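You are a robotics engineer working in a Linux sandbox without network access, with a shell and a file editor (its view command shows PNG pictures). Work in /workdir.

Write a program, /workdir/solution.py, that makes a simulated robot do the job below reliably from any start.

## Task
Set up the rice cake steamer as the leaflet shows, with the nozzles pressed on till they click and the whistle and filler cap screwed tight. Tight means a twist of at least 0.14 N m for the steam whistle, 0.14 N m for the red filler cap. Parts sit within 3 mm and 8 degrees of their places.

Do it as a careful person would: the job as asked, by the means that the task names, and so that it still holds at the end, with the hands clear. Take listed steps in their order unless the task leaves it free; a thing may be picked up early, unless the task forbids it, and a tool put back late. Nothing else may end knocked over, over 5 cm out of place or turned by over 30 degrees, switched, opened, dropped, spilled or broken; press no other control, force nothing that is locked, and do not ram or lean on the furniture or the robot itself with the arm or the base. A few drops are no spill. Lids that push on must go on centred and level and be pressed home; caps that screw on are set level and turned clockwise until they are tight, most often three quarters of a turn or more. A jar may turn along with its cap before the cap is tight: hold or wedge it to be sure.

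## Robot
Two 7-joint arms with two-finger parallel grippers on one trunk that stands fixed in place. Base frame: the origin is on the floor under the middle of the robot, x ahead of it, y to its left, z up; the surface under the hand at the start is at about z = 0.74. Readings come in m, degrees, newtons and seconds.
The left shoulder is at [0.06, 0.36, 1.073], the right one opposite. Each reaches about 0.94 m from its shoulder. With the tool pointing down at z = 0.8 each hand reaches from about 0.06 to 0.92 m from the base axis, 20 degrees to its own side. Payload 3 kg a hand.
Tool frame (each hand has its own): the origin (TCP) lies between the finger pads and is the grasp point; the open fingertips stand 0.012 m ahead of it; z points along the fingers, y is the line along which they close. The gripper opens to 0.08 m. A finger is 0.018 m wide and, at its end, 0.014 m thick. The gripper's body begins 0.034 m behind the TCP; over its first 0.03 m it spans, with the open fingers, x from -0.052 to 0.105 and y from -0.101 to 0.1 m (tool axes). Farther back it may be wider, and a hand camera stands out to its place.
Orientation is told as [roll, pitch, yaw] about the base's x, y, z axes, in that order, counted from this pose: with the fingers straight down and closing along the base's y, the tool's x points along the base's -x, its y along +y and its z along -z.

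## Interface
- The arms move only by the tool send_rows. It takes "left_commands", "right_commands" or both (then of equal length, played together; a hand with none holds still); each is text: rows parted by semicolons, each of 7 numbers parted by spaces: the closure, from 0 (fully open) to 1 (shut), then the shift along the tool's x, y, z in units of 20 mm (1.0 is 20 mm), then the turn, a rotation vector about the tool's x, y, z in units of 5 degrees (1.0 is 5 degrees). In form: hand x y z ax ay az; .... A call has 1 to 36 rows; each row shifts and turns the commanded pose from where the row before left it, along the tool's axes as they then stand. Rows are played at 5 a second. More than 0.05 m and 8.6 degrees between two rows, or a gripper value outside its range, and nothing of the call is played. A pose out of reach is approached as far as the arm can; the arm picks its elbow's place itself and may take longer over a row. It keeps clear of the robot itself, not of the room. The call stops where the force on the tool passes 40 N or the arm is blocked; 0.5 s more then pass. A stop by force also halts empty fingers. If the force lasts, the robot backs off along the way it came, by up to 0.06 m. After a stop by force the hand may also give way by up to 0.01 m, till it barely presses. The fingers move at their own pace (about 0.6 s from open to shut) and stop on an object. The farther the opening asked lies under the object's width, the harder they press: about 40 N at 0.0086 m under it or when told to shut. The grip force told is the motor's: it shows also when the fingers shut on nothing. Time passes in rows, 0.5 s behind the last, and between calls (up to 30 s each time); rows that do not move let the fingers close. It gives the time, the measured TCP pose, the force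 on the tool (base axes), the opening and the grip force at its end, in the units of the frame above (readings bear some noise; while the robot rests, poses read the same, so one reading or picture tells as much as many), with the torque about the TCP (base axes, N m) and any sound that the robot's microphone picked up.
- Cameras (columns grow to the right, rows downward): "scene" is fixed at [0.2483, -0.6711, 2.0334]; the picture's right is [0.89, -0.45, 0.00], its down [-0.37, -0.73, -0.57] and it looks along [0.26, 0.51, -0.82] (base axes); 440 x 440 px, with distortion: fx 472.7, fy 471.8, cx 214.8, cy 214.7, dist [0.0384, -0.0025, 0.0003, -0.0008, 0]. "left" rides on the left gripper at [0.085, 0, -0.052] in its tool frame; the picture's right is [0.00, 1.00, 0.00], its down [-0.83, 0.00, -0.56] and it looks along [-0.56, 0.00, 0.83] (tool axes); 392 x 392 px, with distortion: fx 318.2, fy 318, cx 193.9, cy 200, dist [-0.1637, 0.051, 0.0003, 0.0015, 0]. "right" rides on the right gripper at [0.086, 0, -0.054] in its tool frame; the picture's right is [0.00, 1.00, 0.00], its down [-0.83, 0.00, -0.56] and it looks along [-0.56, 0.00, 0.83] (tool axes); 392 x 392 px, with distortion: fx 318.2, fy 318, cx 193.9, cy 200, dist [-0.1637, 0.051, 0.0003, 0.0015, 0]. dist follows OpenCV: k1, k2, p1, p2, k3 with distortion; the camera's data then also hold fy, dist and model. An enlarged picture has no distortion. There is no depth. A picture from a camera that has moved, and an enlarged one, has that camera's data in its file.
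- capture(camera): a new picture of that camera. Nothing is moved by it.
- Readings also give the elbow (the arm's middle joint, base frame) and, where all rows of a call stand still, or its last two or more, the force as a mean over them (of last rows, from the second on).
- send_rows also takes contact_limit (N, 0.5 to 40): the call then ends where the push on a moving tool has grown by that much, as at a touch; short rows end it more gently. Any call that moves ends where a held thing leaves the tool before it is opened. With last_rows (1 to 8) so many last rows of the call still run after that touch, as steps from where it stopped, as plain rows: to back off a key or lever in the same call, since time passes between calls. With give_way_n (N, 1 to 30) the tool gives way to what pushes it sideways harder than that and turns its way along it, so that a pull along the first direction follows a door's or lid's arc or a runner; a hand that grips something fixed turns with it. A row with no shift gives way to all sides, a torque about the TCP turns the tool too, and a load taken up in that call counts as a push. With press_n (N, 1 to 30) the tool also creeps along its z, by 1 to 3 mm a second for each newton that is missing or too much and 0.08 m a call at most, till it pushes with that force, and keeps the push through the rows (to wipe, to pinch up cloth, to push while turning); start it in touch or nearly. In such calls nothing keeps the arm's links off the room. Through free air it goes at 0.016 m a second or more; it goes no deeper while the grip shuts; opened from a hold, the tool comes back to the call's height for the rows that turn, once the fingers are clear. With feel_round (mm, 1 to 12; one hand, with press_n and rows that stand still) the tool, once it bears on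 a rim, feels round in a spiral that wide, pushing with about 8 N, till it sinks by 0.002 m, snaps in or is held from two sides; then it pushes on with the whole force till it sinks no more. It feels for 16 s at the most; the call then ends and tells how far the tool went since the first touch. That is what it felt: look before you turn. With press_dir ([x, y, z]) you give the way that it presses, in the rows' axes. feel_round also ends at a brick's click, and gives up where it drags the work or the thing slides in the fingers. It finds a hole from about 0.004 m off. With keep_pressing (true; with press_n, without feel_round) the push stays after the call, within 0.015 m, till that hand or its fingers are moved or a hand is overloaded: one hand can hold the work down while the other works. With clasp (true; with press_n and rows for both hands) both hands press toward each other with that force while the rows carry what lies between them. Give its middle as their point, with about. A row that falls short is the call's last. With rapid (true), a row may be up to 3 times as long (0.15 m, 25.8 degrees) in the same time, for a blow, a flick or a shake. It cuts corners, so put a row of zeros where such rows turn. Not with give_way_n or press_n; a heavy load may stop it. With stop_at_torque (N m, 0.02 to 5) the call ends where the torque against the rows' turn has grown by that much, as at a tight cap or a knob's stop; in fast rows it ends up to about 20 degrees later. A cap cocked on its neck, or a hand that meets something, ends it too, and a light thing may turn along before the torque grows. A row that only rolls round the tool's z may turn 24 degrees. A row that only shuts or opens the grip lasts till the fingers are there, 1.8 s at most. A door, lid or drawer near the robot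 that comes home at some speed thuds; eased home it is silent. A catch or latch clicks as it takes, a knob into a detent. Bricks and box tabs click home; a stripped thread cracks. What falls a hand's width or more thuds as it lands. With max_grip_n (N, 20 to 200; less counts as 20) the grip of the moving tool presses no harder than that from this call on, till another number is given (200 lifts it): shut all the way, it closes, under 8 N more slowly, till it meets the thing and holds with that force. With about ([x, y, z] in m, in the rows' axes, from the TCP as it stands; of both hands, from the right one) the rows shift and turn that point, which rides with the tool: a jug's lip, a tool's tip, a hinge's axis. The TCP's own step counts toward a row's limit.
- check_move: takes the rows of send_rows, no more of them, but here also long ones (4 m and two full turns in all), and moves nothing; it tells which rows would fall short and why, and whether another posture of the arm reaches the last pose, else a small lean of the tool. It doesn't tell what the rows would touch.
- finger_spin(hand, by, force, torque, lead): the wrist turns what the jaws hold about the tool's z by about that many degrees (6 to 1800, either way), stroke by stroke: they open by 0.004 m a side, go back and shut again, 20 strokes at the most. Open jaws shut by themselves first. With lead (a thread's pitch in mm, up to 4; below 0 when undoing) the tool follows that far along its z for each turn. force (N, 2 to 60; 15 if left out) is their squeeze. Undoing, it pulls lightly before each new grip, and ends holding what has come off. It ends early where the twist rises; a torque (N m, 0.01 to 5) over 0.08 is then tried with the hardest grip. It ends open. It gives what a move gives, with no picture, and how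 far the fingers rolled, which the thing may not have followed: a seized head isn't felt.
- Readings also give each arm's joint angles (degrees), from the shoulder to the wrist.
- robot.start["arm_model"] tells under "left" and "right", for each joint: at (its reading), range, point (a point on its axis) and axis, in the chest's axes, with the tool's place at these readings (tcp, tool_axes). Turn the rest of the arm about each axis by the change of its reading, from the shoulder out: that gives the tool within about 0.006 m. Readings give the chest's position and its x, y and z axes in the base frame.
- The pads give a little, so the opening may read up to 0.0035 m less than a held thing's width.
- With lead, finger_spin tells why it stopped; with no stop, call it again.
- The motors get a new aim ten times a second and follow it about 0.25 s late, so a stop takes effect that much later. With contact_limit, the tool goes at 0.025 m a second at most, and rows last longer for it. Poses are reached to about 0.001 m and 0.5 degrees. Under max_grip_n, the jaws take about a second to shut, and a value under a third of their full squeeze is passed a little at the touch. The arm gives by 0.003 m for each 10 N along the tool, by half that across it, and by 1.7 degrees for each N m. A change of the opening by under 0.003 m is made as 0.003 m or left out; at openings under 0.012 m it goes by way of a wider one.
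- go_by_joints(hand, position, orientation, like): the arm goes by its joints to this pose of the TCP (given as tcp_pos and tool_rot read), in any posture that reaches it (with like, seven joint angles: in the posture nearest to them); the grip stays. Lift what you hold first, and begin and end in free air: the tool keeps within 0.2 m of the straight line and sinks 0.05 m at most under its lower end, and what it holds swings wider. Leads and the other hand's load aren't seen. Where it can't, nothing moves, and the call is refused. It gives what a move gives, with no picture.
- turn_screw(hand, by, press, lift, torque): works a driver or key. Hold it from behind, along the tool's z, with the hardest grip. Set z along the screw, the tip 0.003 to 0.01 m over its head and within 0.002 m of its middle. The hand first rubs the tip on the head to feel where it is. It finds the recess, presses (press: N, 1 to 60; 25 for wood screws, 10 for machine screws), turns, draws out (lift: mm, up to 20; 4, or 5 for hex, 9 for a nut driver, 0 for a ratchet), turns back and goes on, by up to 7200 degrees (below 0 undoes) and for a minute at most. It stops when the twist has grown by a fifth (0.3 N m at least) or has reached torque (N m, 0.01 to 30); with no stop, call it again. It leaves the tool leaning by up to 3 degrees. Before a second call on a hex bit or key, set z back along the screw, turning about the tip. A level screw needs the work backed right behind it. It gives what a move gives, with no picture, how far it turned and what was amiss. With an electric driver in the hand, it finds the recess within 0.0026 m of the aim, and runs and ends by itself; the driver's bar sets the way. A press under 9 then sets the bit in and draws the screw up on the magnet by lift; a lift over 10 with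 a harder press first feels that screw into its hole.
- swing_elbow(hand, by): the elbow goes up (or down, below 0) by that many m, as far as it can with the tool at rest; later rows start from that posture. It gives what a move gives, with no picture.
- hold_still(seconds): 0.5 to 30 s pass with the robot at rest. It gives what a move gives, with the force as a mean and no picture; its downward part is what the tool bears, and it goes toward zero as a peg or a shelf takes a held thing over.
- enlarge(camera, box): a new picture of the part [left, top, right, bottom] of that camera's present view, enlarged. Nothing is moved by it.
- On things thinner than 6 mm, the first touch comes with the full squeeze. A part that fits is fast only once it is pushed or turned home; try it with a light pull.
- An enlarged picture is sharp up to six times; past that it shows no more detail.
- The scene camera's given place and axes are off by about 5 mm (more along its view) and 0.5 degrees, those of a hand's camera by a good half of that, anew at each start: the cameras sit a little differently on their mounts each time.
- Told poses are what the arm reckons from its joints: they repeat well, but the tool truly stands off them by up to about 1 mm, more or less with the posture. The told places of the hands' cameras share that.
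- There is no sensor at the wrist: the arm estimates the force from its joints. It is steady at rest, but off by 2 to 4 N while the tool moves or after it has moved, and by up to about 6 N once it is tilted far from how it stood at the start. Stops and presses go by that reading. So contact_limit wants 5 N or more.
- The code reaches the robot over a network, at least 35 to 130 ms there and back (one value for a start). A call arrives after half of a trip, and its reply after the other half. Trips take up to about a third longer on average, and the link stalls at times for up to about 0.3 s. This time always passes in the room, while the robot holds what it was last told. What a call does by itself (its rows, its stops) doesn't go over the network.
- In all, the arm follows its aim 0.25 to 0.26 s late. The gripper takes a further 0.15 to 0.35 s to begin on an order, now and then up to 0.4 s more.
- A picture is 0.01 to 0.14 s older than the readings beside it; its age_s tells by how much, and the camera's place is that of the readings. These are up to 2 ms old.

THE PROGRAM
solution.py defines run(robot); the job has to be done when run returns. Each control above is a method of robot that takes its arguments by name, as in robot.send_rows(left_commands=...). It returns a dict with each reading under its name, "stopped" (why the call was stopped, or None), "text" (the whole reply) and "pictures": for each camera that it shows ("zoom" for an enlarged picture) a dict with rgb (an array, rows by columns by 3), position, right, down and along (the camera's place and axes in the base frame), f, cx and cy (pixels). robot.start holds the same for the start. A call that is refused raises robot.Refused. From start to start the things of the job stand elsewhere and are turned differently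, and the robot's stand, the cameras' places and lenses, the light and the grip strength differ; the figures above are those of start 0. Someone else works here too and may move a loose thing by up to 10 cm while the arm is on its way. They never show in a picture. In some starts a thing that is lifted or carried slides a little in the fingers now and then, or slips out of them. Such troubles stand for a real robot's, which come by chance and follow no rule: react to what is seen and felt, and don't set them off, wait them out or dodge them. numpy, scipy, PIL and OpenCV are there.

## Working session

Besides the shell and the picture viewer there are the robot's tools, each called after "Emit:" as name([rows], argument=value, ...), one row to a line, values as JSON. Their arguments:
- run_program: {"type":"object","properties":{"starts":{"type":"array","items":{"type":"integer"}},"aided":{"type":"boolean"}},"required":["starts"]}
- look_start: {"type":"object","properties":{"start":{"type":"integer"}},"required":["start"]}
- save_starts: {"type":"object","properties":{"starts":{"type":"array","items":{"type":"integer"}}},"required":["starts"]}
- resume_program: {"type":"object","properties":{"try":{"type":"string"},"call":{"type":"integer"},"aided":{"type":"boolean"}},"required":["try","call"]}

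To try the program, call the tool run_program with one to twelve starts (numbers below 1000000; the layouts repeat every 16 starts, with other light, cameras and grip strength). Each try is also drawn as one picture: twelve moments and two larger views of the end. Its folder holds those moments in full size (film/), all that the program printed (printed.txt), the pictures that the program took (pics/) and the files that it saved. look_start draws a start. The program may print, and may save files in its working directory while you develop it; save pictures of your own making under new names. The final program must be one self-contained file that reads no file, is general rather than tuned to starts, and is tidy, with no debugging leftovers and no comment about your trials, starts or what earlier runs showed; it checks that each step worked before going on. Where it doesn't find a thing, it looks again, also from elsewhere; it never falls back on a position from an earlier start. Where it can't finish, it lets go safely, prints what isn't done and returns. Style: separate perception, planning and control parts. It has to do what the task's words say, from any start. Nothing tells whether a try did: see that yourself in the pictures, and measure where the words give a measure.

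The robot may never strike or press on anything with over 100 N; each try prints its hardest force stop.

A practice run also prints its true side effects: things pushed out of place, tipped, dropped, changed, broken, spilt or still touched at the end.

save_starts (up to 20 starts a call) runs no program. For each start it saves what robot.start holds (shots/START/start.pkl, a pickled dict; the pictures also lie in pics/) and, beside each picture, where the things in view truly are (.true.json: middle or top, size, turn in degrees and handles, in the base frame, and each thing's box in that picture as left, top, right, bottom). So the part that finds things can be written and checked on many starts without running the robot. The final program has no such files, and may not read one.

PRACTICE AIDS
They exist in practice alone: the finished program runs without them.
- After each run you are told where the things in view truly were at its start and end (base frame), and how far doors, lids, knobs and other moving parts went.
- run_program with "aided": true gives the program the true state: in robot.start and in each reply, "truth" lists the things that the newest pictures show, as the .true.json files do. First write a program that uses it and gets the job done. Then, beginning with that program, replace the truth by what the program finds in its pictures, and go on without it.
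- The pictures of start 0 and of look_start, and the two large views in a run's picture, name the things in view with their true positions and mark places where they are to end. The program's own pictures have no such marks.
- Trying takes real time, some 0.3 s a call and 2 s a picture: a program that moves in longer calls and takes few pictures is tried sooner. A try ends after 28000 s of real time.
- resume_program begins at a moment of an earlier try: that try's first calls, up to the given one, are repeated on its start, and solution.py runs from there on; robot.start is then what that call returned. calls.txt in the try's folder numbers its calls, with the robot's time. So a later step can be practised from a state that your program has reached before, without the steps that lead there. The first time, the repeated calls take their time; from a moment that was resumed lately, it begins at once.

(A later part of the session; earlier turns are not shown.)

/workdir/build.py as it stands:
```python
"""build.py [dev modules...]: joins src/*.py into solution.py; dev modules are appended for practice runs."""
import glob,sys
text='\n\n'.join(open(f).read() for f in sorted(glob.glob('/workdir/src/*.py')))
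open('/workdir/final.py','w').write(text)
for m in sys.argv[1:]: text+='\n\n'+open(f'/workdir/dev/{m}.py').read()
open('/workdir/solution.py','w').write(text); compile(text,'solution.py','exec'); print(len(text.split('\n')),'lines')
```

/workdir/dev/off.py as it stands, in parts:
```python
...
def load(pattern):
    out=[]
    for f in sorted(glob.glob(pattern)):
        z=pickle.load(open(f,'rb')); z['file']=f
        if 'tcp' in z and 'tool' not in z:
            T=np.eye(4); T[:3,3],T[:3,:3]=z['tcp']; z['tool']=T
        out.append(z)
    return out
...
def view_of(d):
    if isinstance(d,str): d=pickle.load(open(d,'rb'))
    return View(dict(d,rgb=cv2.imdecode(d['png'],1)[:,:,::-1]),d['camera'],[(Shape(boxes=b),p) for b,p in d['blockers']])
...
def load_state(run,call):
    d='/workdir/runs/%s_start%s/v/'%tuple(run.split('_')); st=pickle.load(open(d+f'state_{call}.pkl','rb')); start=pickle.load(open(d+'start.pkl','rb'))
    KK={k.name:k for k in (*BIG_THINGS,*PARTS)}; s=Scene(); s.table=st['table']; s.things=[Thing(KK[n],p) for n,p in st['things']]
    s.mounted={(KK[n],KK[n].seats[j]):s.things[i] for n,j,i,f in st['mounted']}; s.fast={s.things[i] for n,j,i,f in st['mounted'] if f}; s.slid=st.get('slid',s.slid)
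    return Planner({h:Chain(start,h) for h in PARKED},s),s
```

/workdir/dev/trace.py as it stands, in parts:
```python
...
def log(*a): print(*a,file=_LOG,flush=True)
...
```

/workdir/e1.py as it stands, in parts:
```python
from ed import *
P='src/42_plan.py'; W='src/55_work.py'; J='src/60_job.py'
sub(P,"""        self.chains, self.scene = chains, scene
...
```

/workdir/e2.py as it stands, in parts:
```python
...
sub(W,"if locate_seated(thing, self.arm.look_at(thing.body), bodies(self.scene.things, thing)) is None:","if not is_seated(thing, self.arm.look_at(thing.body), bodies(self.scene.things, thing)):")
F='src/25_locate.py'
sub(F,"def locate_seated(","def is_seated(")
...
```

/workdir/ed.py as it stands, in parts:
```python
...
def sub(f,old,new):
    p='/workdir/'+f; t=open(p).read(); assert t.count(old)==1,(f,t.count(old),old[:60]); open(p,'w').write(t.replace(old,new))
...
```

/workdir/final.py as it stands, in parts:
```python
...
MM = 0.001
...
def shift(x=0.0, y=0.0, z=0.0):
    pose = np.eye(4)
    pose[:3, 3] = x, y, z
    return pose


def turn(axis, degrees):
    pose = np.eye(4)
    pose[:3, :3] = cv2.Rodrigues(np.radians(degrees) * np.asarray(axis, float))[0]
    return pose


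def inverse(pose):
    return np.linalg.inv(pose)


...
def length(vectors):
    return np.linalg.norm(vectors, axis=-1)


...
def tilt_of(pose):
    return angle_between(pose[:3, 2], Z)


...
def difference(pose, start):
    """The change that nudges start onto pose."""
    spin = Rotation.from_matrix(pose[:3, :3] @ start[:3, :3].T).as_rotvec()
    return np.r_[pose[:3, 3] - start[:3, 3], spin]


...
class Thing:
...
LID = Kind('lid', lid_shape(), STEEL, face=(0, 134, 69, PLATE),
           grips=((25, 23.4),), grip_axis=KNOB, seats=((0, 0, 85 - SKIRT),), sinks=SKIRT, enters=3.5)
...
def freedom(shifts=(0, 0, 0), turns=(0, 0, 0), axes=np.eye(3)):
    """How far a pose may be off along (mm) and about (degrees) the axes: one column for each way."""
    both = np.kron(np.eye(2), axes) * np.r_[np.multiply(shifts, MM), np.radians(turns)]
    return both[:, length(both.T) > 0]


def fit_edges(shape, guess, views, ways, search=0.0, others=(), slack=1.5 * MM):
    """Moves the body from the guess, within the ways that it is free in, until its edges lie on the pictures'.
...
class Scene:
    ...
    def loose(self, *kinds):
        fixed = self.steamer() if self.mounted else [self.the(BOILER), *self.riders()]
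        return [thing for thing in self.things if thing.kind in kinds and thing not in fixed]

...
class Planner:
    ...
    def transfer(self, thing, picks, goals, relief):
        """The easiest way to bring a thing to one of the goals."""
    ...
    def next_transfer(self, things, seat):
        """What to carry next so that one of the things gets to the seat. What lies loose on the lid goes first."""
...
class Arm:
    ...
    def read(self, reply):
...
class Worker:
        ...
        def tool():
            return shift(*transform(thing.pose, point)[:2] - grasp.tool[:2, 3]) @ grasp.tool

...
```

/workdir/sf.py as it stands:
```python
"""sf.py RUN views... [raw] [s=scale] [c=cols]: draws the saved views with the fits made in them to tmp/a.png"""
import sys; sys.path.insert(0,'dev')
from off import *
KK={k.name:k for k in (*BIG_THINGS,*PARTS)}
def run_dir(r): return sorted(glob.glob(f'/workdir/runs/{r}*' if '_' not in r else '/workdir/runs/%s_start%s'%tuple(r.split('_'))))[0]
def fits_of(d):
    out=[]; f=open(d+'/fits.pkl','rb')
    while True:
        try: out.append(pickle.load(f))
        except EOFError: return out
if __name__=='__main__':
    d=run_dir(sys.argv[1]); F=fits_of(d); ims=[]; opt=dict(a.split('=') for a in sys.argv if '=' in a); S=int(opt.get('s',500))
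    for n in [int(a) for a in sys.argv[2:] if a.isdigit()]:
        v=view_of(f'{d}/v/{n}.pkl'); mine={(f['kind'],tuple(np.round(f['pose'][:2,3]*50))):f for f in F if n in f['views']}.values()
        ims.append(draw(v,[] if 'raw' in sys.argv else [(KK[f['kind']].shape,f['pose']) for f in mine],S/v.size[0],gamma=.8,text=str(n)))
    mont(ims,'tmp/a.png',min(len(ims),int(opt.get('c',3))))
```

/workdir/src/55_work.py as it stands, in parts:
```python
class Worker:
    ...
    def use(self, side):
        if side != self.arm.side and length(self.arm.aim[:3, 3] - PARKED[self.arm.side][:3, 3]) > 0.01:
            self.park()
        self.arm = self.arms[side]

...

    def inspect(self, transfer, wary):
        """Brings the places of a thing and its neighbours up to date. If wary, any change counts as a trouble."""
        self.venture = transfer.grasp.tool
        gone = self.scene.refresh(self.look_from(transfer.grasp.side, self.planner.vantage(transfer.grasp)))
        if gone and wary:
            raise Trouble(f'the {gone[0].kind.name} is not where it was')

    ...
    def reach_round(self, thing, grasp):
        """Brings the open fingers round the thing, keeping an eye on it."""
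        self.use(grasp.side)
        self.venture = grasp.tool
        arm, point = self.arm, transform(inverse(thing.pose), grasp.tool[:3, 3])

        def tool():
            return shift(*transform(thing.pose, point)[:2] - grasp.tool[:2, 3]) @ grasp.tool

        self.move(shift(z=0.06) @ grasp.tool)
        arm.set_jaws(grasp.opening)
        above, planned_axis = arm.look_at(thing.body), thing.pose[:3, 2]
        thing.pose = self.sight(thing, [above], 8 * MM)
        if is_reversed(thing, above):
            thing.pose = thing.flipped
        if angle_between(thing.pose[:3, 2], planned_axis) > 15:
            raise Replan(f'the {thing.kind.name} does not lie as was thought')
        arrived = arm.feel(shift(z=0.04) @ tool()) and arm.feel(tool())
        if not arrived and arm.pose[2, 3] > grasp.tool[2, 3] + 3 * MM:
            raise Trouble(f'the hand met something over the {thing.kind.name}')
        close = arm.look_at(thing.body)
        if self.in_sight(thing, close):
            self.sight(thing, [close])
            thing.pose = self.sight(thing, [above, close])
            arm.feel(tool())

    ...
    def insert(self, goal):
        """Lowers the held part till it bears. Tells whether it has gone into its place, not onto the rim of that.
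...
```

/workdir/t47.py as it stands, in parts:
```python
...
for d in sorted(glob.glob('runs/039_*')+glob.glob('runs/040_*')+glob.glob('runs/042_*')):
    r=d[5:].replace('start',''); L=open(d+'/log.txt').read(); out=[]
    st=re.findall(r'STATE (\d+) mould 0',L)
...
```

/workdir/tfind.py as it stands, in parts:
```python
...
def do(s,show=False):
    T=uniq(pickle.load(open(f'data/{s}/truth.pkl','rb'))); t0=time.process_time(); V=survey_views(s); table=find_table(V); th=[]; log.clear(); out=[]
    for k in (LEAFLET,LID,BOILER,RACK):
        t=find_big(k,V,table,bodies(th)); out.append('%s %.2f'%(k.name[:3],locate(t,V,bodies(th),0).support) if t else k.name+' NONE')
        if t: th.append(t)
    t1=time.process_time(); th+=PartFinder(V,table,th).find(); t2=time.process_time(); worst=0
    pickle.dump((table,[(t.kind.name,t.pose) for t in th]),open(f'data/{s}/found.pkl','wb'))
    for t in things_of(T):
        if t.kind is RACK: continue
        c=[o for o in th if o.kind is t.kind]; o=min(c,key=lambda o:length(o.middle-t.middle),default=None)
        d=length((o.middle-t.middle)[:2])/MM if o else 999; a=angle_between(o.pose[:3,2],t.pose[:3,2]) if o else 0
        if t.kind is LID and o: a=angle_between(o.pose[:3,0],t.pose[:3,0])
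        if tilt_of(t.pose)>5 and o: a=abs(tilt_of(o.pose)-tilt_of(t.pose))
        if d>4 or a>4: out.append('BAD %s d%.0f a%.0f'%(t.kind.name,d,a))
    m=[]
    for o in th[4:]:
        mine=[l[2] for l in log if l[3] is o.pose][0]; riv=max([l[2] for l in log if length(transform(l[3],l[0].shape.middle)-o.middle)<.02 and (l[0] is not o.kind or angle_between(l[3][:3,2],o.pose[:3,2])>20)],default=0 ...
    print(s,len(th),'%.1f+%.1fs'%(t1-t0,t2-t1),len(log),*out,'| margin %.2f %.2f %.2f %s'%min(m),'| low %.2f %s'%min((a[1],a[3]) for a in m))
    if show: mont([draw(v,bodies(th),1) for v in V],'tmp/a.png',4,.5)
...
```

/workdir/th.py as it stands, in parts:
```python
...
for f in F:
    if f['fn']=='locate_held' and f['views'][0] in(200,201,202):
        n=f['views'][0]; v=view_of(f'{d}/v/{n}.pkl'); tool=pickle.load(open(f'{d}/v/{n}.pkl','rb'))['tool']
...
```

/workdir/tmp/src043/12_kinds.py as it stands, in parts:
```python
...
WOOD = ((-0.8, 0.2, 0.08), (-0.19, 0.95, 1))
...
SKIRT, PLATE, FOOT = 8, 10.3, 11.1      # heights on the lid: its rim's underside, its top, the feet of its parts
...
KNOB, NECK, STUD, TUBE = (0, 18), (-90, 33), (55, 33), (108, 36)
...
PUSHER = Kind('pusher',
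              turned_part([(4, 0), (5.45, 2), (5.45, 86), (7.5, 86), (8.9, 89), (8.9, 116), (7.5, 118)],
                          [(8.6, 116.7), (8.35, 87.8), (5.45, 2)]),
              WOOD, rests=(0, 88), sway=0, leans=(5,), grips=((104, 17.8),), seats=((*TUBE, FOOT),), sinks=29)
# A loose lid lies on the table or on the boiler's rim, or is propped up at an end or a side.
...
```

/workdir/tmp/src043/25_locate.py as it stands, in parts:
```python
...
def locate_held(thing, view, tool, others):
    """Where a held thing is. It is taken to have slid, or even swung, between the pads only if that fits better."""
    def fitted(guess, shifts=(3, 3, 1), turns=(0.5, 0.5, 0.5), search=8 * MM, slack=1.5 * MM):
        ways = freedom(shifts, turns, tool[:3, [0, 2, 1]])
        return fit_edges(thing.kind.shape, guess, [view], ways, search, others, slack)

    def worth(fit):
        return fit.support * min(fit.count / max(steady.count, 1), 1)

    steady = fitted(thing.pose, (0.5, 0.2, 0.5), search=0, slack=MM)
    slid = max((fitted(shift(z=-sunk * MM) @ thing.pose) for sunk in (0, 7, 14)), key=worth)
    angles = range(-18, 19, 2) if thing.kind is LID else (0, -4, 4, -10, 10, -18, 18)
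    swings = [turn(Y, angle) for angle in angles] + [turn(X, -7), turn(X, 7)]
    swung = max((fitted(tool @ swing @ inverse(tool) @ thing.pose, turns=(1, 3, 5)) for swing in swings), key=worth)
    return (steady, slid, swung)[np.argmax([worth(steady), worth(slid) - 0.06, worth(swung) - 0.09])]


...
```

View /workdir/tmp/a.png

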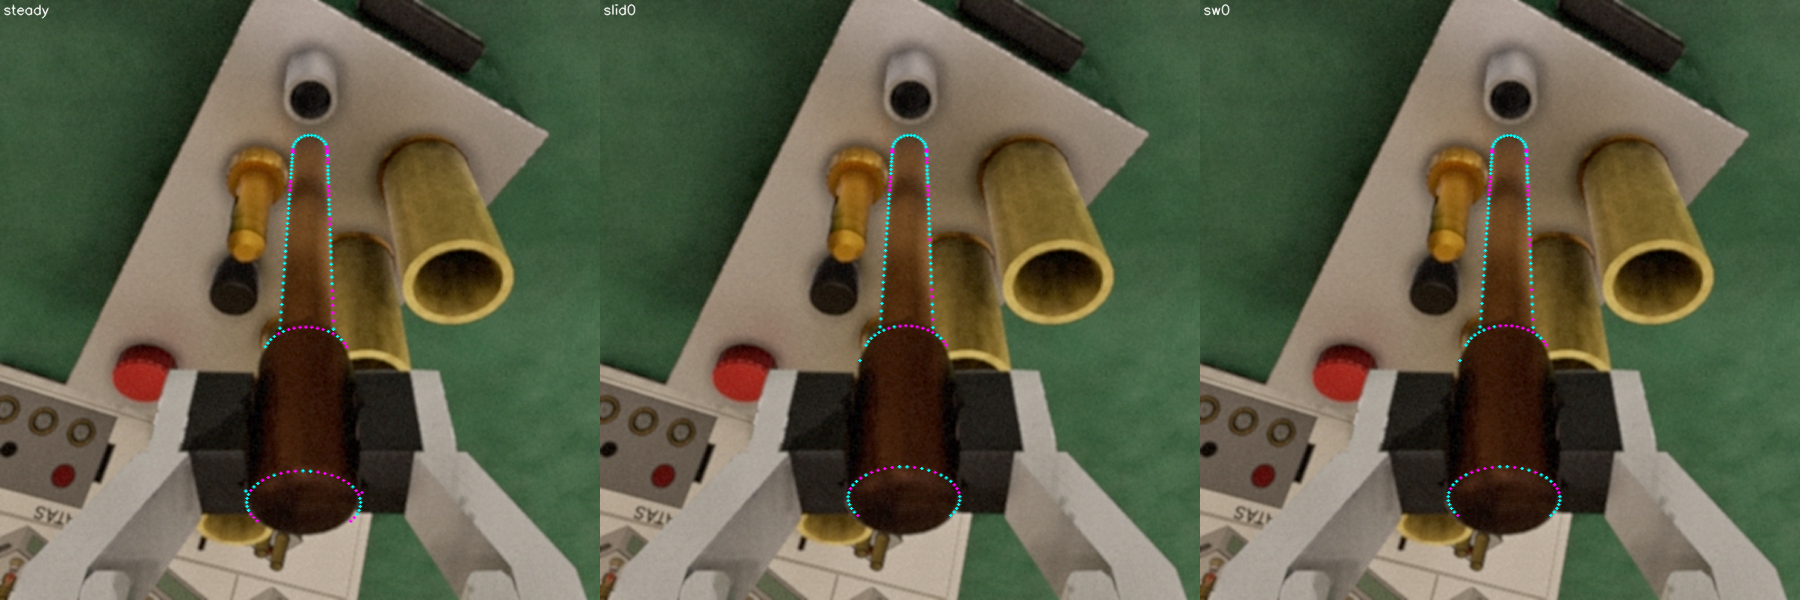

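```bash
cd /workdir && export OMP_NUM_THREADS=1 OPENBLAS_NUM_THREADS=1; cat > th2.py <<'E'
from sf import *
import os,re
def parts(thing, view, tool, others):
    def fitted(guess, shifts=(3, 3, 1), turns=(0.5, 0.5, 0.5), search=8 * MM, slack=1.5 * MM):
        ways = freedom(shifts, turns, tool[:3, [0, 2, 1]])
        return fit_edges(thing.kind.shape, guess, [view], ways, search, others, slack)
    def worth(fit):
        return fit.support * min(fit.count / max(steady.count, 1), 1)
    steady = fitted(thing.pose, (0.5, 0.2, 0.5), search=0, slack=MM)
    slid = max((fitted(shift(z=-sunk * MM) @ thing.pose) for sunk in (0, 7, 14)), key=worth)
    angles = range(-18, 19, 2) if thing.kind is LID else (0, -4, 4, -10, 10, -18, 18)
    swings = [turn(Y, angle) for angle in angles] + [turn(X, -7), turn(X, 7)]
    swung = max((fitted(tool @ swing @ inverse(tool) @ thing.pose, turns=(1, 3, 5)) for swing in swings), key=worth)
    return [worth(f) for f in (steady,slid,swung)],swung
tot=0
for d in sorted(glob.glob('runs/0[34]*')):
    if not os.path.exists(d+'/fits.pkl') or not os.path.exists(d+'/v'): continue
    try: F=fits_of(d)
    except Exception: continue
    L=open(d+'/log.txt').read().split('\n')
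    for f in F:
        if f['fn']!='locate_held' or f['kind']=='lid': continue
        tot+=1
        ang=np.degrees(length(difference(f['pose'],f['guess'])[3:]))
        n=f['views'][0]
        if ang<3 or not os.path.exists(f'{d}/v/{n}.pkl'): continue
        v=view_of(f'{d}/v/{n}.pkl'); tool=pickle.load(open(f'{d}/v/{n}.pkl','rb'))['tool']
        th=Thing(KK[f['kind']],f['guess']); oth=[(KK[k].shape,p) for k,p in f['others']]
        w,sw=parts(th,v,tool,oth)
        i=next(i for i,l in enumerate(L) if 'locate_held' in l and '[%d]'%n in l)
        nxt=[l for l in L[i+1:] if l.startswith(('INSERT','TROUBLE','PLAN')) or 'locate_held' in l][:2]
        def s(l):
            if 'locate_held' in l: return 'held '+l[l.index(' s0'):l.index(' n',l.index(' s0'))] +l[l.index('('):] if ' s0' in l else l
            return l[:58]
        print(d[5:].replace('start',''),n,f['kind'][:6],'%.0f°'%ang,'%.2f %.2f %.2f'%tuple(w),'|',' | '.join(s(l) for l in nxt),flush=True)
print(tot)
E
timeout 550 python3 th2.py | cut -c1-170
```

```text
030_72 48 whistl 9° 0.37 0.46 0.87 | held  s0.92(-0.1 0.0 -0.2) | PLAN whistle [350.1 71.5 750.3] t97 mount left lean46 op24
030_74 119 pusher 4° 0.73 0.81 0.84 | held  s0.77(0.0 -4.7 0.1) | held  s0.80(-0.1 -0.8 -0.0)
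030_74 120 pusher 5° 0.60 0.70 0.75 | held  s0.80(-0.1 -0.8 -0.0) | INSERT pusher True [-0.4 -0.3 -0.4](-0.3 -0.0 0.2) lean2
030_76 26 strain 8° 0.19 0.60 0.98 | held  s0.96(0.0 -0.2 0.0) | PLAN filler cap [916.7 -253.6 747.1] t0 mount right lean31
030_76 31 filler 8° 0.28 0.69 0.99 | held  s0.99(0.0 -0.0 -0.0) | INSERT filler cap True [-0.2 -0.0 3.4](-0.2 0.1 -0.2) lean
030_94 28 filler 6° 0.89 0.95 1.00 | held  s0.99(0.0 0.0 0.0) | INSERT filler cap True [0.3 -0.4 5.0](-0.6 -0.2 -0.0) lean
031_81 69 whistl 7° 0.59 0.84 0.92 | held  s0.96(-0.0 0.1 -0.2) | PLAN whistle [415.5 -279.7 770.1] t0 mount right lean26 op
031_83 31 whistl 8° 0.65 0.84 0.88 | held  s0.92(-0.0 -0.3 -0.0) | INSERT whistle True [0.8 -0.4 5.7](0.0 -0.0 0.0) lean66
031_85 49 whistl 10° 0.42 0.69 0.84 | held  s0.86(-0.5 -0.0 -0.8) | PLAN whistle [492.3 -176.0 750.3] t96 mount right lean26 o
031_88 31 whistl 5° 0.35 0.45 0.56 | held  s0.80(0.0 -0.5 -0.1) | INSERT whistle True [-0.2 5.3 4.7](0.2 0.0 -2.0) lean61
034_87 79 strain 8° 0.52 0.66 1.00 | held  s0.94(-1.0 -0.2 0.1) | INSERT strainer True [0.0 0.0 0.4](0.1 0.0 -0.3) lean9
034_92 26 strain 9° 0.10 0.56 0.98 | held  s0.98(0.0 -0.3 0.0) | PLAN filler cap [914.7 -253.6 747.1] t0 mount right lean30
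034_95 147 filler 7° 0.61 0.94 0.97 | held  s0.95(-0.0 0.0 -0.0) | INSERT filler cap False [-0.8 -2.0 8.8](0.0 -0.3 -0.3) lea
034_95 179 filler 7° 0.04 0.76 0.94 |     locate_held filler cap [180] s1.00 n107 [-2.1 0.1 1.6](0.6 -20.1 0.7) | PLAN whistle [714.9 -45.1 750.4] t96 set down right lean
034_95 180 filler 20° 0.14 0.53 0.93 | PLAN whistle [714.9 -45.1 750.4] t96 set down right lean16 | held  s0.82(-0.2 0.6 -0.4)
034_95 555 nozzle 4° 0.70 0.99 0.98 | TROUBLE review the lid is not where it was | TROUBLE review the lid is not where it was
039_101 52 whistl 7° 0.50 0.79 0.87 | held  s0.93(-0.1 0.2 -0.2) | PLAN whistle [319.7 79.3 770.1] t1 mount right lean0 op24 
039_104 48 whistl 7° 0.50 0.82 0.89 | held  s0.89(0.2 0.1 0.7) | PLAN whistle [350.4 69.5 770.1] t0 mount right lean0 op24 
039_99 82 whistl 7° 0.45 0.68 0.92 | TROUBLE do the left arm did not get through (stopped in ro | PLAN whistle [821.6 92.3 750.3] t97 mount left lean30 op24
040_107 26 filler 3° 0.77 0.91 0.98 | held  s0.89(-0.1 -0.0 -0.0) | INSERT filler cap True [-0.1 -0.1 4.6](0.2 0.0 0.1) lean27
040_108 26 strain 8° 0.28 0.60 0.98 | held  s0.99(0.1 -0.3 0.0) | PLAN filler cap [916.1 -253.1 747.1] t0 set down right lea
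040_108 31 filler 8° 0.30 0.71 0.95 | held  s0.96(0.1 0.0 -0.1) | PLAN filler cap [579.0 -102.5 747.1] t0 mount right lean0 
040_108 46 whistl 7° 0.33 0.83 0.87 | held  s0.88(-0.0 -0.0 0.1) | PLAN whistle [431.1 -141.0 750.3] t96 mount left lean26 op
040_110 63 whistl 7° 0.47 0.86 0.91 | held  s0.83(-0.0 -0.2 -0.1) | PLAN whistle [419.4 -156.6 750.3] t97 mount left lean26 op
040_113 31 whistl 7° 0.52 0.84 0.93 | held  s0.93(-0.1 0.1 -0.3) | PLAN whistle [416.0 -280.2 770.1] t0 mount right lean16 op
041_110 10 filler 4° 0.90 0.94 1.00 | held  s0.98(-0.0 -0.0 -0.0) | INSERT filler cap True [0.4 -0.1 5.1](-0.1 0.2 -0.0) lean3
042_114 130 pusher 4° 0.67 0.73 0.76 | held  s0.78(0.0 -0.1 0.0) | INSERT pusher True [0.2 0.4 -0.9](-0.1 0.0 0.2) lean1
042_115 31 whistl 7° 0.43 0.78 0.82 | held  s0.90(0.0 -0.7 0.4) | PLAN whistle [329.2 50.8 770.1] t1 mount right lean1 op24 
042_119 37 whistl 4° 0.77 0.79 0.89 | held  s0.92(-0.2 0.3 0.2) | INSERT whistle True [0.9 0.4 6.1](-0.0 0.0 -0.1) lean53
048_111 59 whistl 3° 0.25 0.83 0.91 | held  s0.93(-0.0 -0.0 -0.1) | PLAN whistle [394.5 290.3 770.1] t0 mount left lean8 op24 
048_111 160 strain 12° 0.20 0.30 0.34 | PLAN strainer [531.4 -191.9 752.8] t90 mount right lean26  | held  s0.96(-0.1 -0.2 -0.2)
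048_111 201 pusher 10° 0.62 0.70 0.73 | held  s0.77(-0.1 0.4 -0.0) | INSERT pusher True [-3.2 -5.5 0.2](-1.0 1.6 0.3) lean12
048_116 21 filler 7° 0.80 0.89 0.94 | held  s0.28(-0.5 17.9 2.9) | TROUBLE do the filler cap is not where it was
048_116 25 filler 18° 0.08 0.24 0.28 | TROUBLE do the filler cap is not where it was | PLAN filler cap [335.9 162.3 757.1] t90 set down right lea
048_99 93 strain 8° 0.47 0.50 0.56 | PLAN strainer [618.4 -105.5 748.5] t0 mount left lean0 op3 | held  s0.97(-0.1 -0.2 -0.0)
048_99 136 strain 9° 0.34 0.46 0.53 | TROUBLE do the strainer is not where it was | PLAN strainer [472.8 112.1 752.8] t90 set down right lean5
048_99 163 strain 4° 0.73 0.76 0.82 | held  s0.99(0.2 0.5 -0.8) | INSERT strainer True [0.6 0.2 0.2](-0.0 -0.1 -0.1) lean74
1881
```

```bash
cd /workdir && d=runs/048_start111; n=$(grep -n "STATE 1213" $d/log.txt | cut -d: -f1); sed -n "$((n-2)),\$p" $d/log.txt | grep -v "go_b\|11[67][0-9]\.[0-9]\]" | cut -c1-260 | head -50; cat src/40_reach.py
```

```text
STATE 1213 pusher 0 cpu 201 real 2394
TROUBLE do no hand can get at the pusher
  #1214 t1829 send l n5 [359.9 500.1 1230.4] [0.0, 9.9, 0.0] F [-1.2, -1.2, -1.2] w80.1/0 
STATE 1214 stock cpu 204 real 2400
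    locate lid [218, 219, 220, 221, 222, 223, 224, 225] s0.75 n913 [0.1 -0.1 1.0](0.3 -0.3 -0.0)
SURVEY 218 225 missing [] changed []
  #1267 t1878 send l n16 [574.8 59.5 1088.1] [0.0, 20.0, -93.3] F [0.0, 0.1, -1.7] w80.1/0 
  #1269 t1880 send l n1 [574.4 59.2 1087.9] [-0.1, 20.0, -93.3] F [-0.1, -1.3, -2.7] w80.1/0 
    seated review True mould [227] s0.99 n306 [-0.3 -0.6 -0.2](0.1 -0.1 0.0)
    seated review True mould [228] s1.00 n262 [-0.3 -0.2 -0.1](0.1 -0.1 -0.0)
    seated review True mould [229] s1.00 n271 [-0.6 -0.1 -0.3](0.1 0.1 -0.0)
    seated review True mould [230] s0.99 n309 [-0.8 0.5 -0.7](0.1 0.1 0.0)
    seated review False pusher [231] s0.12 n121 [1.5 3.1 -0.3](-0.8 0.6 0.0)
    locate lid [218, 219, 220, 221, 222, 223, 224, 225, 232, 233, 234, 235, 236, 237, 238, 239] s0.70 n1366 [0.4 -0.2 0.9](0.0 -0.3 0.1)
SURVEY 218 239 missing [] changed []
  #1328 t1939 send l n16 [573.3 58.9 1087.6] [0.1, 20.0, -93.6] F [-2.0, -2.1, 0.9] w80.1/0 
  #1330 t1942 send l n1 [573.4 59.1 1087.5] [-0.4, 20.1, -93.6] F [-0.8, -2.1, -3.3] w80.1/0 
    seated review True mould [241] s0.99 n308 [-0.3 -0.6 -0.5](0.1 -0.1 0.0)
    seated review True mould [242] s1.00 n265 [-0.2 -0.1 -0.3](0.1 -0.0 0.0)
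    seated review True mould [243] s0.99 n271 [-0.5 -0.0 -0.4](0.1 0.2 0.0)
    seated review True mould [244] s0.99 n309 [-0.8 0.6 -0.8](0.1 0.1 -0.0)
    seated review False pusher [245] s0.12 n121 [1.5 3.2 -0.3](-0.8 0.5 0.0)
STATE 1342 pusher 0 cpu 233 real 2540
  #1343 t1956 send l n21 [494.6 74.1 1007.7] [-0.2, 0.1, -146.1] F [-0.2, -0.5, -0.8] w80.1/0 
  #1345 t1958 send l n1 [494.6 74.4 1007.9] [-0.2, 0.1, -146.0] F [0.0, -0.5, -1.0] w80.1/0 
PLAN pusher [482.1 35.5 835.8] t88 set down left lean27 op50 c24.0/42.9
  #1350 t1962 send l n6 [494.5 74.0 919.1] [8.3, 26.2, -143.9] F [-3.7, -2.3, 4.9] w80.1/0 STOP:row 6: the force on the tool passed its limit at 51 N (the readings are from after the stop); the commanded pose is now the measured one
TROUBLE do the left arm did not get through (stopped in row 6 (left hand): the force on the tool passed its limit at 51 N (the readings are from after the stop); the commanded pose is now the measured one)
  #1351 t1964 send l n5 [494.9 74.5 977.7] [8.6, 26.1, -143.8] F [-1.2, -1.2, -0.8] w80.1/0 
STATE 1351 stock cpu 237 real 2559
    locate lid [247, 248, 249, 250, 251, 252, 253, 254] s0.75 n915 [0.5 -0.1 -0.1](0.3 0.2 0.0)
SURVEY 247 254 missing [] changed []
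  #1404 t2016 send l n16 [574.6 59.4 1088.2] [-0.2, 20.1, -93.3] F [-1.5, -2.2, -0.7] w80.1/0 
  #1406 t2019 send l n1 [574.3 59.7 1088.2] [-0.2, 20.0, -93.2] F [-1.3, -1.7, -0.3] w80.1/0 
    seated review True mould [256] s1.00 n306 [-0.2 -0.6 -0.1](0.0 -0.1 0.0)
    seated review True mould [257] s1.00 n263 [-0.1 -0.1 0.0](0.1 -0.0 0.0)
    seated review True mould [258] s1.00 n270 [-0.5 0.0 -0.2](0.1 0.2 0.0)
    seated review True mould [259] s0.99 n309 [-0.6 0.8 -0.5](0.0 0.1 0.0)
    seated review False pusher [260] s0.10 n121 [1.6 0.8 -0.2](-0.6 0.2 0.0)
STATE 1418 pusher 0 cpu 250 real 2634
  #1419 t2033 send l n22 [495.9 75.4 1009.3] [0.1, 0.2, -146.3] F [-1.9, -0.7, 1.3] w80.1/0 
  #1421 t2035 send l n1 [495.9 75.3 1009.2] [0.1, 0.2, -146.2] F [-1.9, -0.7, 1.3] w80.1/0 
PLAN pusher [482.3 35.5 835.8] t88 set down right lean31 op50 c24.5/43.8
  #1429 t2048 send r n15 [495.1 75.9 917.2] [-7.7, -30.5, 36.3] F [-0.2, -2.0, 15.4] w79.5/0 
  #1430 t2049 send r n2 [493.3 76.8 916.5] [-8.1, -30.6, 36.9] F [-2.3, -0.9, 14.5] w49.5/0 
    locate pusher [262] s0.82 n153 [-1.8 1.4 1.3](0.1 -0.0 -3.3)
  #1432 t2051 send r n7 contact_limit=8 [493.3 77.9 914.4] [-7.6, -30.7, 36.9] F [-2.0, 0.0, -0.9] w49.5/0 STOP:row 3: touch
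TROUBLE do the hand met something over the pusher
  #1433 t2052 send r n4 [492.7 77.2 975.0] [-7.9, -30.6, 36.9] F [-0.2, 0.9, 0.0] w49.5/0 
STATE 1433 stock cpu 253 real 2670
# ======================================================================================================
# Planning
# ======================================================================================================

class Chain:
    """The kinematics of one arm."""
    EASY_POSTURE = np.array([0, 20, 0, 115, 0, 45, 0.0])

    def __init__(self, start, side):
        model = start['arm_model'][side]
        chest, tool = shift(*start['chest position']), shift(*model['tcp'])
        chest[:3, :3], tool[:3, :3] = np.transpose(start['chest axes']), np.transpose(model['tool_axes'])
        self.tool = chest @ tool
        self.points = transform(chest, model['point'])
        self.axes = unit(np.array(model['axis']) @ chest[:3, :3].T)
        self.zero = np.array(model['at'])
        self.low, self.high = np.transpose(model['range'])
        self.shoulder = self.points[0]
        self.sense = -np.sign(self.axes[0, 2])
        self.other_hand = next(pose[:2, 3] for other, pose in PARKED.items() if other != side)

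    def forward(self, angles):
        """For rows of joint angles: the tool's poses, and the joints' places and axes."""
        frames = np.tile(np.eye(4), (len(angles), 1, 1))
        step, points, axes = frames.copy(), [], []
        for point, axis, angle in zip(self.points, self.axes, np.radians(angles - self.zero).T):
            points.append(frames[:, :3, :3] @ point + frames[:, :3, 3])
            axes.append(frames[:, :3, :3] @ axis)
            step[:, :3, :3] = Rotation.from_rotvec(angle[:, None] * axis).as_matrix()
            step[:, :3, 3] = point - step[:, :3, :3] @ point
            frames = frames @ step
        return frames @ self.tool, np.stack(points, 1), np.stack(axes, 1)

    def lean_and_yaw(self, pose):
        """The tool's lean from straight down (a rotation vector), and its yaw within the wrist's travel."""
        lean = unit(np.cross(-Z, pose[:3, 2])) * np.radians(angle_between(-Z, pose[:3, 2]))
        yaw = heading(-Rotation.from_rotvec(-lean).apply(pose[:3, 0]))
        middle = heading(pose[:3, 3] - self.shoulder) + self.sense * (self.low[6] + self.high[6]) / 2
        return lean, middle + wrap(yaw - middle)

    def postures(self, poses):
        """For each pose: the joint angles that reach it with the elbow up (nan if none do), and the middles of the
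        balls that then cover the wrist and the forearm, which bulges toward the other arm."""
        easy = np.tile(self.EASY_POSTURE, (len(poses), 1))
        for row, pose in zip(easy, poses):
            bearing = heading(pose[:3, 3] - self.shoulder)
            row[[0, 6]] = self.sense * np.array([-bearing, self.lean_and_yaw(pose)[1] - bearing])
        angles = easy.copy()
        for _ in range(18):
            tools, points, axes = self.forward(angles)
            spin = Rotation.from_matrix(poses[:, :3, :3] @ tools[:, :3, :3].transpose(0, 2, 1)).as_rotvec()
            error = np.c_[poses[:, :3, 3] - tools[:, :3, 3], 0.3 * spin]
            slopes = np.concatenate([np.cross(axes, tools[:, None, :3, 3] - points), 0.3 * axes], 2)
            normal = slopes.transpose(0, 2, 1) @ slopes + (1e-4 + 0.02 * length(error))[:, None, None] * np.eye(6)
            step = np.degrees(slopes @ np.linalg.solve(normal, error[..., None]))[..., 0]
            angles += step / np.maximum(1, np.abs(step).max(1, keepdims=True) / 25)
        angles[length(error) > 0.5 * MM] = np.nan
        elbow, wrist, bulge = points[:, 3], points[:, 4], -0.075 * self.sense * axes[:, 5]
        balls = [wrist + share * (elbow - wrist) + out * bulge for share in (0, 0.15, 0.3, 0.5) for out in (0, 1)]
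        balls.append((wrist + tools[:, :3, 3] - 0.207 * tools[:, :3, 2]) / 2)
        return angles, np.stack(balls, 1)

    def between(self, start, end, step=0.045, turn_step=8.0):
        """Poses along a straight line, turning the way round that the wrist can follow."""
        (lean0, yaw0), (lean1, yaw1) = self.lean_and_yaw(start), self.lean_and_yaw(end)
        turned = abs(yaw1 - yaw0) + np.degrees(length(lean1 - lean0))
        count = 1 + int(max(length(end[:3, 3] - start[:3, 3]) / step, turned / turn_step))
        return [nudged(turn(Z, yaw0 + s * (yaw1 - yaw0)) @ FINGERS_DOWN,
                       np.r_[start[:3, 3] + s * (end[:3, 3] - start[:3, 3]), lean0 + s * (lean1 - lean0)])
                for s in np.arange(1, count + 1) / count]


class Relief:
    """The heights of all that stands on the table. What lies over them can be reached from straight above."""
    CORNER, CELLS = np.array([-0.1, -1.0]), (1400, 2100)
    MARGINS = (1, 2, 4, 7, 12)      # mm of room to the side, as the cells are 1 mm wide

    def __init__(self, table, things):
        heights = np.full(self.CELLS, 1000, np.int16)
        cv2.fillConvexPoly(heights, self.polygon(table), 0)
        cv2.polylines(heights, [self.polygon(table)], True, 0, 260)
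        heights[:int((table[:, 0].min() - self.CORNER[0]) / MM)] = 0
        hulls = [transform(thing.pose, hull) for thing in things for hull in thing.kind.shape.hulls]
        for hull in sorted(hulls, key=lambda hull: hull[:, 2].max()):
            cv2.fillConvexPoly(heights, self.polygon(hull), round((hull[:, 2].max() - TABLE_Z) / MM))
        self.table = table
        self.layers = [cv2.dilate(heights, disc(margin)) for margin in self.MARGINS]

    def polygon(self, points):
        return cv2.convexHull(np.int32(np.rint((points[:, :2] - self.CORNER) / MM))[:, ::-1].copy())

    def height_over(self, points, layer=-1):
        cells = np.clip(np.rint((points[..., :2] - self.CORNER) / MM).astype(int), 0, np.subtract(self.CELLS, 1))
        return points[..., 2] - TABLE_Z - MM * self.layers[layer][cells[..., 0], cells[..., 1]]

    def room(self, points):
        """How many mm the points could go to any side without meeting something."""
        for layer in reversed(range(len(self.MARGINS))):
            points = points[self.height_over(points, layer) < 0]
            if not len(points):
                return self.MARGINS[layer]
        return 0

    def free_spots(self, chains, radius, count=5):
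        """The best places on the table for a thing of that radius: roomy ones that both arms reach with ease."""
        free = np.uint8(self.layers[0][::10, ::10] == 0)
        free &= cv2.fillConvexPoly(np.zeros_like(free), self.polygon(self.table) // 10, 1)
        room = cv2.distanceTransform(free, cv2.DIST_L2, 5) * 10 * MM
        places = self.CORNER + np.stack(np.indices(room.shape), -1) * 10 * MM
        arms = sum(np.abs(length(places - chain.shoulder[:2]) - 0.53) < 0.2 for chain in chains)
        worth = (np.minimum(room, radius + 0.1) + 0.1 * places[..., 0] + 0.08 * arms) * (arms > 0) * (room > 0.04)
        spots = []
        while len(spots) < count and worth.max() > 0:
            spots.append(places.reshape(-1, 2)[worth.argmax()])
            worth[length(places - spots[-1]) < 0.08] = 0
        return spots


@functools.lru_cache(maxsize=32)
def hand_points(opening):
    return np.vstack([Shape(boxes=finger_boxes(opening)).surface(3 * MM), GRIPPER_BODY.surface(9 * MM)])


def arm_points(balls):
    return np.vstack(balls[:, None] + WRIST_BALL)


def pose_costs(chains, relief, poses, openings):
    """How awkward it is for each arm (rows) to bring its hand down to each pose (columns); inf where it can't."""
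    costs = np.full((len(chains), len(poses)), np.inf)
    rooms = [relief.room(transform(pose, points[::16])) and relief.room(transform(pose, points))
             for pose, points in zip(poses, map(hand_points, np.broadcast_to(openings, len(poses))))]
    clear = np.flatnonzero(rooms)
    for row, chain in zip(costs, chains) if len(clear) else ():
        for i, angles, balls in zip(clear, *chain.postures(np.array(poses)[clear])):
            spare = min(np.min(angles - chain.low), np.min(chain.high - angles), angles[3] - 25)
            lean = angle_between(poses[i][:3, 2], -Z)
            apart = length(np.vstack([balls, poses[i][:3, 3]])[:, :2] - chain.other_hand).min()
            if spare > 12 and balls[0, 0] > 0.18 and lean < 76 and apart > 0.22:
                room = min(rooms[i], relief.room(arm_points(balls)))
                row[i] = 12 / room + 25 / spare + lean / 12 if room else np.inf
    return costs


def route(chain, relief, start, end, points, step=0.045):
    """Tool poses up from the start, over all that is between and down to the end, for a tool with these points."""
    across = [start, *chain.between(start, end, step / 3.1, 2.6)]
    needed = [pose[2, 3] + 0.025 - relief.height_over(np.vstack([transform(pose, points), arm_points(balls)])).min()
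              for pose, balls in zip(across, chain.postures(np.array(across))[1])]
    needed = np.minimum(needed, TABLE_Z + 0.45)
    needed = np.maximum(maximum_filter1d(needed, 11, mode='nearest'), [pose[2, 3] for pose in across])
    heights = np.minimum(np.maximum.accumulate(needed), np.maximum.accumulate(needed[::-1])[::-1])
    raised = [shift(z=height - pose[2, 3]) @ pose for pose, height in zip(across, heights)]
    stops = [start, *raised[:-1:3], raised[-1], end]
    return [pose for a, b in zip(stops, stops[1:]) if not np.allclose(a, b) for pose in chain.between(a, b, step)]
```

```bash
cd /workdir && export OMP_NUM_THREADS=1 OPENBLAS_NUM_THREADS=1; cat > tmp/e.py <<'E'
import sys; sys.path.insert(0,'/workdir')
from ed import *
sub('src/25_locate.py',"""    return (steady, slid, swung)[np.argmax([worth(steady), worth(slid) - 0.06, worth(swung) - 0.09])]
""","""    doubt = 0.17 if thing.kind is PUSHER else 0.09      # a rod's sides look the same however it has swung
    return (steady, slid, swung)[np.argmax([worth(steady), worth(slid) - 0.06, worth(swung) - doubt])]
""")
sub('src/12_kinds.py',"""              WOOD, rests=(0, 88), sway=0, leans=(5,), grips=((104, 17.8),), seats=((*TUBE, FOOT),), sinks=29)""",
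"""              WOOD, rests=(0, 88), sway=0, leans=(5,), grips=((104, 17.8), (65, 10.9), (30, 10.9)),
              seats=((*TUBE, FOOT),), sinks=29)""")
sub('src/55_work.py',"""    def inspect(self, transfer, wary):
        \"\"\"Brings the places of a thing and its neighbours up to date. If wary, any change counts as a trouble.\"\"\"
        self.venture = transfer.grasp.tool
""","""    def make_for(self, grasp):
        \"\"\"Readies the hand for a grasp, which may have no room for fingers that are wider open than it needs.\"\"\"
        self.use(grasp.side)
        self.venture = grasp.tool
        self.arm.opening = min(self.arm.opening, grasp.opening)

    def inspect(self, transfer, wary):
        \"\"\"Brings the places of a thing and its neighbours up to date. If wary, any change counts as a trouble.\"\"\"
        self.make_for(transfer.grasp)
""")
sub('src/55_work.py',"""        self.use(grasp.side)
        self.venture = grasp.tool
        arm, point = self.arm""","""        self.make_for(grasp)
        arm, point = self.arm""")
E
cat ed.py | head -20; python3 tmp/e.py; cat > tp2.py <<'E'
from sf import *
import time
for run,call in (('048_111',1113),('048_111',1213),('048_111',1342)):
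    P,s=load_state(run,call); t0=time.process_time()
    t=P.next_transfer(s.loose(PUSHER),PUSHER.seats[0])
    print(call,t.thing and (t.thing.kind.name,t.ending,t.grasp.side,'lean%.0f'%(180-tilt_of(t.grasp.tool)),t.grasp.opening,t.grasp.width,round(t.grasp.cost,1),round(t.cost,1),inverse(t.grasp.hold)[:3,3]),'%.1fs'%(time.process_time()-t0))
E
python3 tp2.py; cat tplan.py; cat tdrop.py
```

```text
"""Small helpers for editing the sources."""
import re
def sub(f,old,new):
    p='/workdir/'+f; t=open(p).read(); assert t.count(old)==1,(f,t.count(old),old[:60]); open(p,'w').write(t.replace(old,new))
def func(f,name,new):
    """Replaces the function or method of that name (with nothing, if new is empty)."""
    p='/workdir/'+f; L=open(p).read().split('\n'); i=[k for k,l in enumerate(L) if re.match(r'\s*def %s\('%name,l)]; assert len(i)==1,(f,name,i); i=i[0]
    ind=len(L[i])-len(L[i].lstrip()); j=i+1
    while j<len(L) and (not L[j].strip() or len(L[j])-len(L[j].lstrip())>ind): j+=1
    if new:
        while not L[j-1].strip(): j-=1
    L[i:j]=new.strip('\n').split('\n') if new else []
    open(p,'w').write('\n'.join(L).rstrip('\n')+'\n')
1113 ('pusher', 'mount', 'right', 'lean0', np.float64(0.0268), np.float64(0.0178), np.float64(1.4), np.float64(2.9), array([-0.   , -0.   ,  0.107])) 0.7s
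1213 ('pusher', 'set down', 'right', 'lean0', np.float64(0.0199), np.float64(0.0109), np.float64(3.5), np.float64(20.4), array([-0.008, -0.   ,  0.03 ])) 3.6s
1342 ('pusher', 'set down', 'right', 'lean0', np.float64(0.0199), np.float64(0.0109), np.float64(3.5), np.float64(20.4), array([-0.008,  0.   ,  0.03 ])) 3.5s
from t13 import *
def reach_ok(chain,poses):
    a=chain.postures(np.array(poses))[0]; bad=~((a>chain.low+2)&(a<chain.high-2)).all(1); return '' if not bad.any() else ' UNREACH%d/%d'%(bad.sum(),len(bad))
def dry(name,chains,sc):
    pl=Planner(chains,sc); t0=time.process_time(); out=[]; at=dict(PARKED); fail=0
    for k in (LID,*PARTS):
        for seat in k.seats:
            for n in range(6):
                p=pl.next_transfer(sc.loose(k),seat)
                if not p.thing: out.append(k.name[:4]+' NONE'); t=sc.loose(k)[0]; fail+=1; break
                p.mounts=p.ending=='mount'
                if p.ending=='slide': out.append('SLIDE'); sc.move(p.thing,p.goals[0]); continue
                t=p.thing; g=p.goals[0]; h=p.grasp.side; r=pl.relief(t); hp=hand_points(p.grasp.opening); end=shift(z=.045)@g@inverse(p.grasp.hold)
                u=reach_ok(chains[h],route(chains[h],r,at[h],shift(z=.16)@p.grasp.tool,hp))+reach_ok(chains[h],route(chains[h],r,shift(z=.03)@p.grasp.tool,end,np.vstack([hp,transform(p.grasp.hold,t.kind.shape.surface(.006))])))
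                at=dict(PARKED); at[h]=end
                if not p.mounts or p.grasp.cost>6 or u: out.append('%s%s %s l%.0f/%.0f rm%d %.1f/%.1f%s'%(t.kind.name[:4],'' if p.mounts else '>t%.0f'%tilt_of(g),h[0],180-tilt_of(p.grasp.tool),180-tilt_of(end),r.room(transform(p.grasp.tool,hp)),p.grasp.cost,p.cost,u))
                t.pose=g if p.mounts or tilt_of(g)>t.kind.sway+1 or t.kind is LID else shift(*g[:2,3],.74)
                if p.mounts: break
            else: out.append('LOOP'); fail+=1
            if k is not LID or not p.thing: t.pose=sc.place(k,seat)
            sc.mounted[k,seat]=t
    print(name,'%.0fs'%(time.process_time()-t0),' | '.join(out),flush=True); return fail
def scatter(chains,sc,seed):
    rng=np.random.default_rng(seed); parts=[t for t in sc.loose(*PARTS) if t.kind is not PUSHER]; put=[t for t in sc.things if t not in parts]
    for t in parts:
        while True:
            x,y=rng.uniform(.38,.92),rng.uniform(.1,.72) if t.kind is NOZZLE else rng.uniform(-.42,.2)
            if min(length(np.array([x,y])-c.shoulder[:2]) for c in chains.values())>.86: continue
            t.pose=shift(x,y,.74)@turn(Z,rng.uniform(0,360))@resting(t.kind.shape,96.5 if t.kind is WHISTLE else 0); P=transform(t.pose,t.kind.shape.corners); P=np.vstack([np.c_[P[:,:2],np.full(len(P),z)] for z in(.743,.75,.8)])
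            if all(o.kind.shape.distance(transform(inverse(o.pose),P)).min()>(.003 if o.kind is RACK else .02) for o in put): break
        put.append(t)
if __name__=='__main__':
    import os
    for s in map(int,sys.argv[1:]):
        chains,sc=scene_of(s); seed=int(os.environ.get('SEED',0))
        if seed: scatter(chains,sc,seed*100+s)
        dry(s,chains,sc)
"""tdrop.py seed n [kinds]: planner dry runs for parts dropped near or on the steamer"""
from t13 import *
import os
def setup(rng,kind,tilt,onlid):
    s=int(rng.integers(16,32)); chains,sc=scene_of(s); pl=Planner(chains,sc)
    nseat=int(rng.integers(len(kind.seats))); step=(kind,kind.seats[-1])
    for k,seat in STEPS[:STEPS.index(step)]:
        t=sc.loose(k)[0]; t.pose=sc.place(k,seat)@turn(Z,180*rng.integers(2)); sc.mount(t,seat,True)
    t=sc.loose(kind)[0]; B=sc.the(BOILER).pose; put=[o for o in sc.things if o is not t]
    if kind is PUSHER and tilt==0: tilt=88
    for _ in range(3000):
        xy=rng.uniform(-1,1,2)*((.12,.058) if onlid else (.24,.16))
        t.pose=shift(*transform(B,[*xy,0])[:2],.74+(.0873 if onlid else 0))@turn(Z,rng.uniform(0,360))@resting(kind.shape,tilt)
        P=transform(t.pose,kind.shape.surface(.003))+.0005*Z
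        if not onlid: P=np.vstack([P,np.c_[P[:,:2],np.full(len(P),.75)]])
        if all(o.kind.shape.distance(transform(inverse(o.pose),P)).min()>0 for o in put): return s,pl,sc,t,step[1]
def attempt(pl,sc,t,seat):
    out=[]
    for n in range(9):
        p=pl.next_transfer([t],seat)
        if not p.thing: return False,out+['NONE']
        if p.ending=='slide': out.append('SLIDE'); sc.slid+=(p.goals[0]-p.thing.pose)[:3,3]; sc.move(p.thing,p.goals[0]); continue
        g=p.goals[0]; out.append('%s%s %s l%.0f w%.0f %.1f'%(p.thing.kind.name[:4],{'mount':'','set down':'>t%.0f'%tilt_of(g)}.get(p.ending,' '+p.ending),p.grasp.side[0],180-tilt_of(p.grasp.tool),p.grasp.width*1e3,p.grasp.cost))
        if p.ending=='mount':
            sc.mount(t,seat,True)
            while (p:=pl.sliding_back()).thing: out.append('BACK'); sc.slid+=(p.goals[0]-p.thing.pose)[:3,3]; sc.move(p.thing,p.goals[0])
            return length(sc.slid)<=pl.LEEWAY,out
        p.thing.pose=come_to_rest(p.thing.kind,g)
    return False,out+['LOOP']
CASES=[(k,r,on) for k in PARTS for r in k.rests for on in (0,1) if not(k is PUSHER and (r==0 or on))]
def case(seed):
    rng=np.random.default_rng(seed); k,r,on=CASES[seed%100]; return setup(rng,k,r,on)
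if __name__=='__main__':
  for rep in map(int,sys.argv[1:]):
    for i,(k,r,on) in enumerate(CASES):
        seed=rep*100+i; c=case(seed)
        if not c: continue
        s,pl,sc,t,seat=c; loc=transform(inverse(sc.the(LID).pose),t.middle)[:2]*1e3; t0=time.process_time()
        ok,out=attempt(pl,sc,t,seat); print('OK ' if ok else 'BAD',seed,k.name,r,'lid' if on else 'table',np.int32(loc),'%.0fs'%(time.process_time()-t0),' | '.join(out),flush=True)
```

```bash
cd /workdir && python3 build.py trace && echo "048_start111 1342" > tmp/resume.txt
```

```text
2464 lines
```

Emit:
resume_program(try="048_start111", call=1342)

```text
start 111: the program ran to its end; ended at 2058 s after 69 calls; force stops 0; side effects: none; picture: runs/049_start111/film.png
truly, at the start (base frame, m): steamer boiler middle [0.608, 0.086, 0.782], turned -179.0 degrees; steamer lid middle [0.679, 0.566, 0.76], turned 68.0 degrees; cake strainer middle [0.588, -0.22, 0.748], turned -15.0 degrees; bamboo mould middle [0.564, -0.052, 0.776], turned 89.0 degrees; cake strainer middle [0.783, -0.203, 0.748], turned 177.0 degrees; bamboo mould middle [0.552, -0.378, 0.776], turned -147.0 degrees; cake strainer middle [0.482, -0.115, 0.748], turned -40.0 degrees; bamboo mould middle [0.412, -0.164, 0.776], turned 33.0 degrees; cake strainer middle [0.507, -0.275, 0.748], turned -2.0 degrees; bamboo mould middle [0.83, -0.27, 0.776], turned -162.0 degrees; cake pusher middle [0.666, -0.33, 0.803], turned -88.0 degrees; steam nozzle middle [0.595, 0.256, 0.749], turned 110.0 degrees; steam nozzle middle [0.701, 0.231, 0.749], turned -102.0 degrees; steam nozzle middle [0.753, 0.347, 0.749], turned -97.0 degrees; steam nozzle middle [0.588, 0.359, 0.749], turned -76.0 degrees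; steam whistle middle [0.714, -0.045, 0.75], turned 44.0 degrees
truly, at the end (base frame, m): steamer boiler middle [0.575, 0.1, 0.782], turned 177.0 degrees; steamer lid middle [0.576, 0.099, 0.837], turned 177.0 degrees; bamboo mould middle [0.548, 0.132, 0.868], turned -46.0 degrees; bamboo mould middle [0.488, 0.137, 0.868], turned 164.0 degrees; cake pusher middle [0.466, 0.07, 0.887], turned -33.0 degrees; steam nozzle middle [0.548, 0.133, 0.837], turned 32.0 degrees; steam nozzle middle [0.668, 0.125, 0.837], turned 164.0 degrees; steam nozzle middle [0.608, 0.129, 0.837], turned -129.0 degrees; steam nozzle middle [0.488, 0.136, 0.837], turned -140.0 degrees; steam whistle middle [0.519, 0.068, 0.858], turned 9.0 degrees
The steamer is set up.
```

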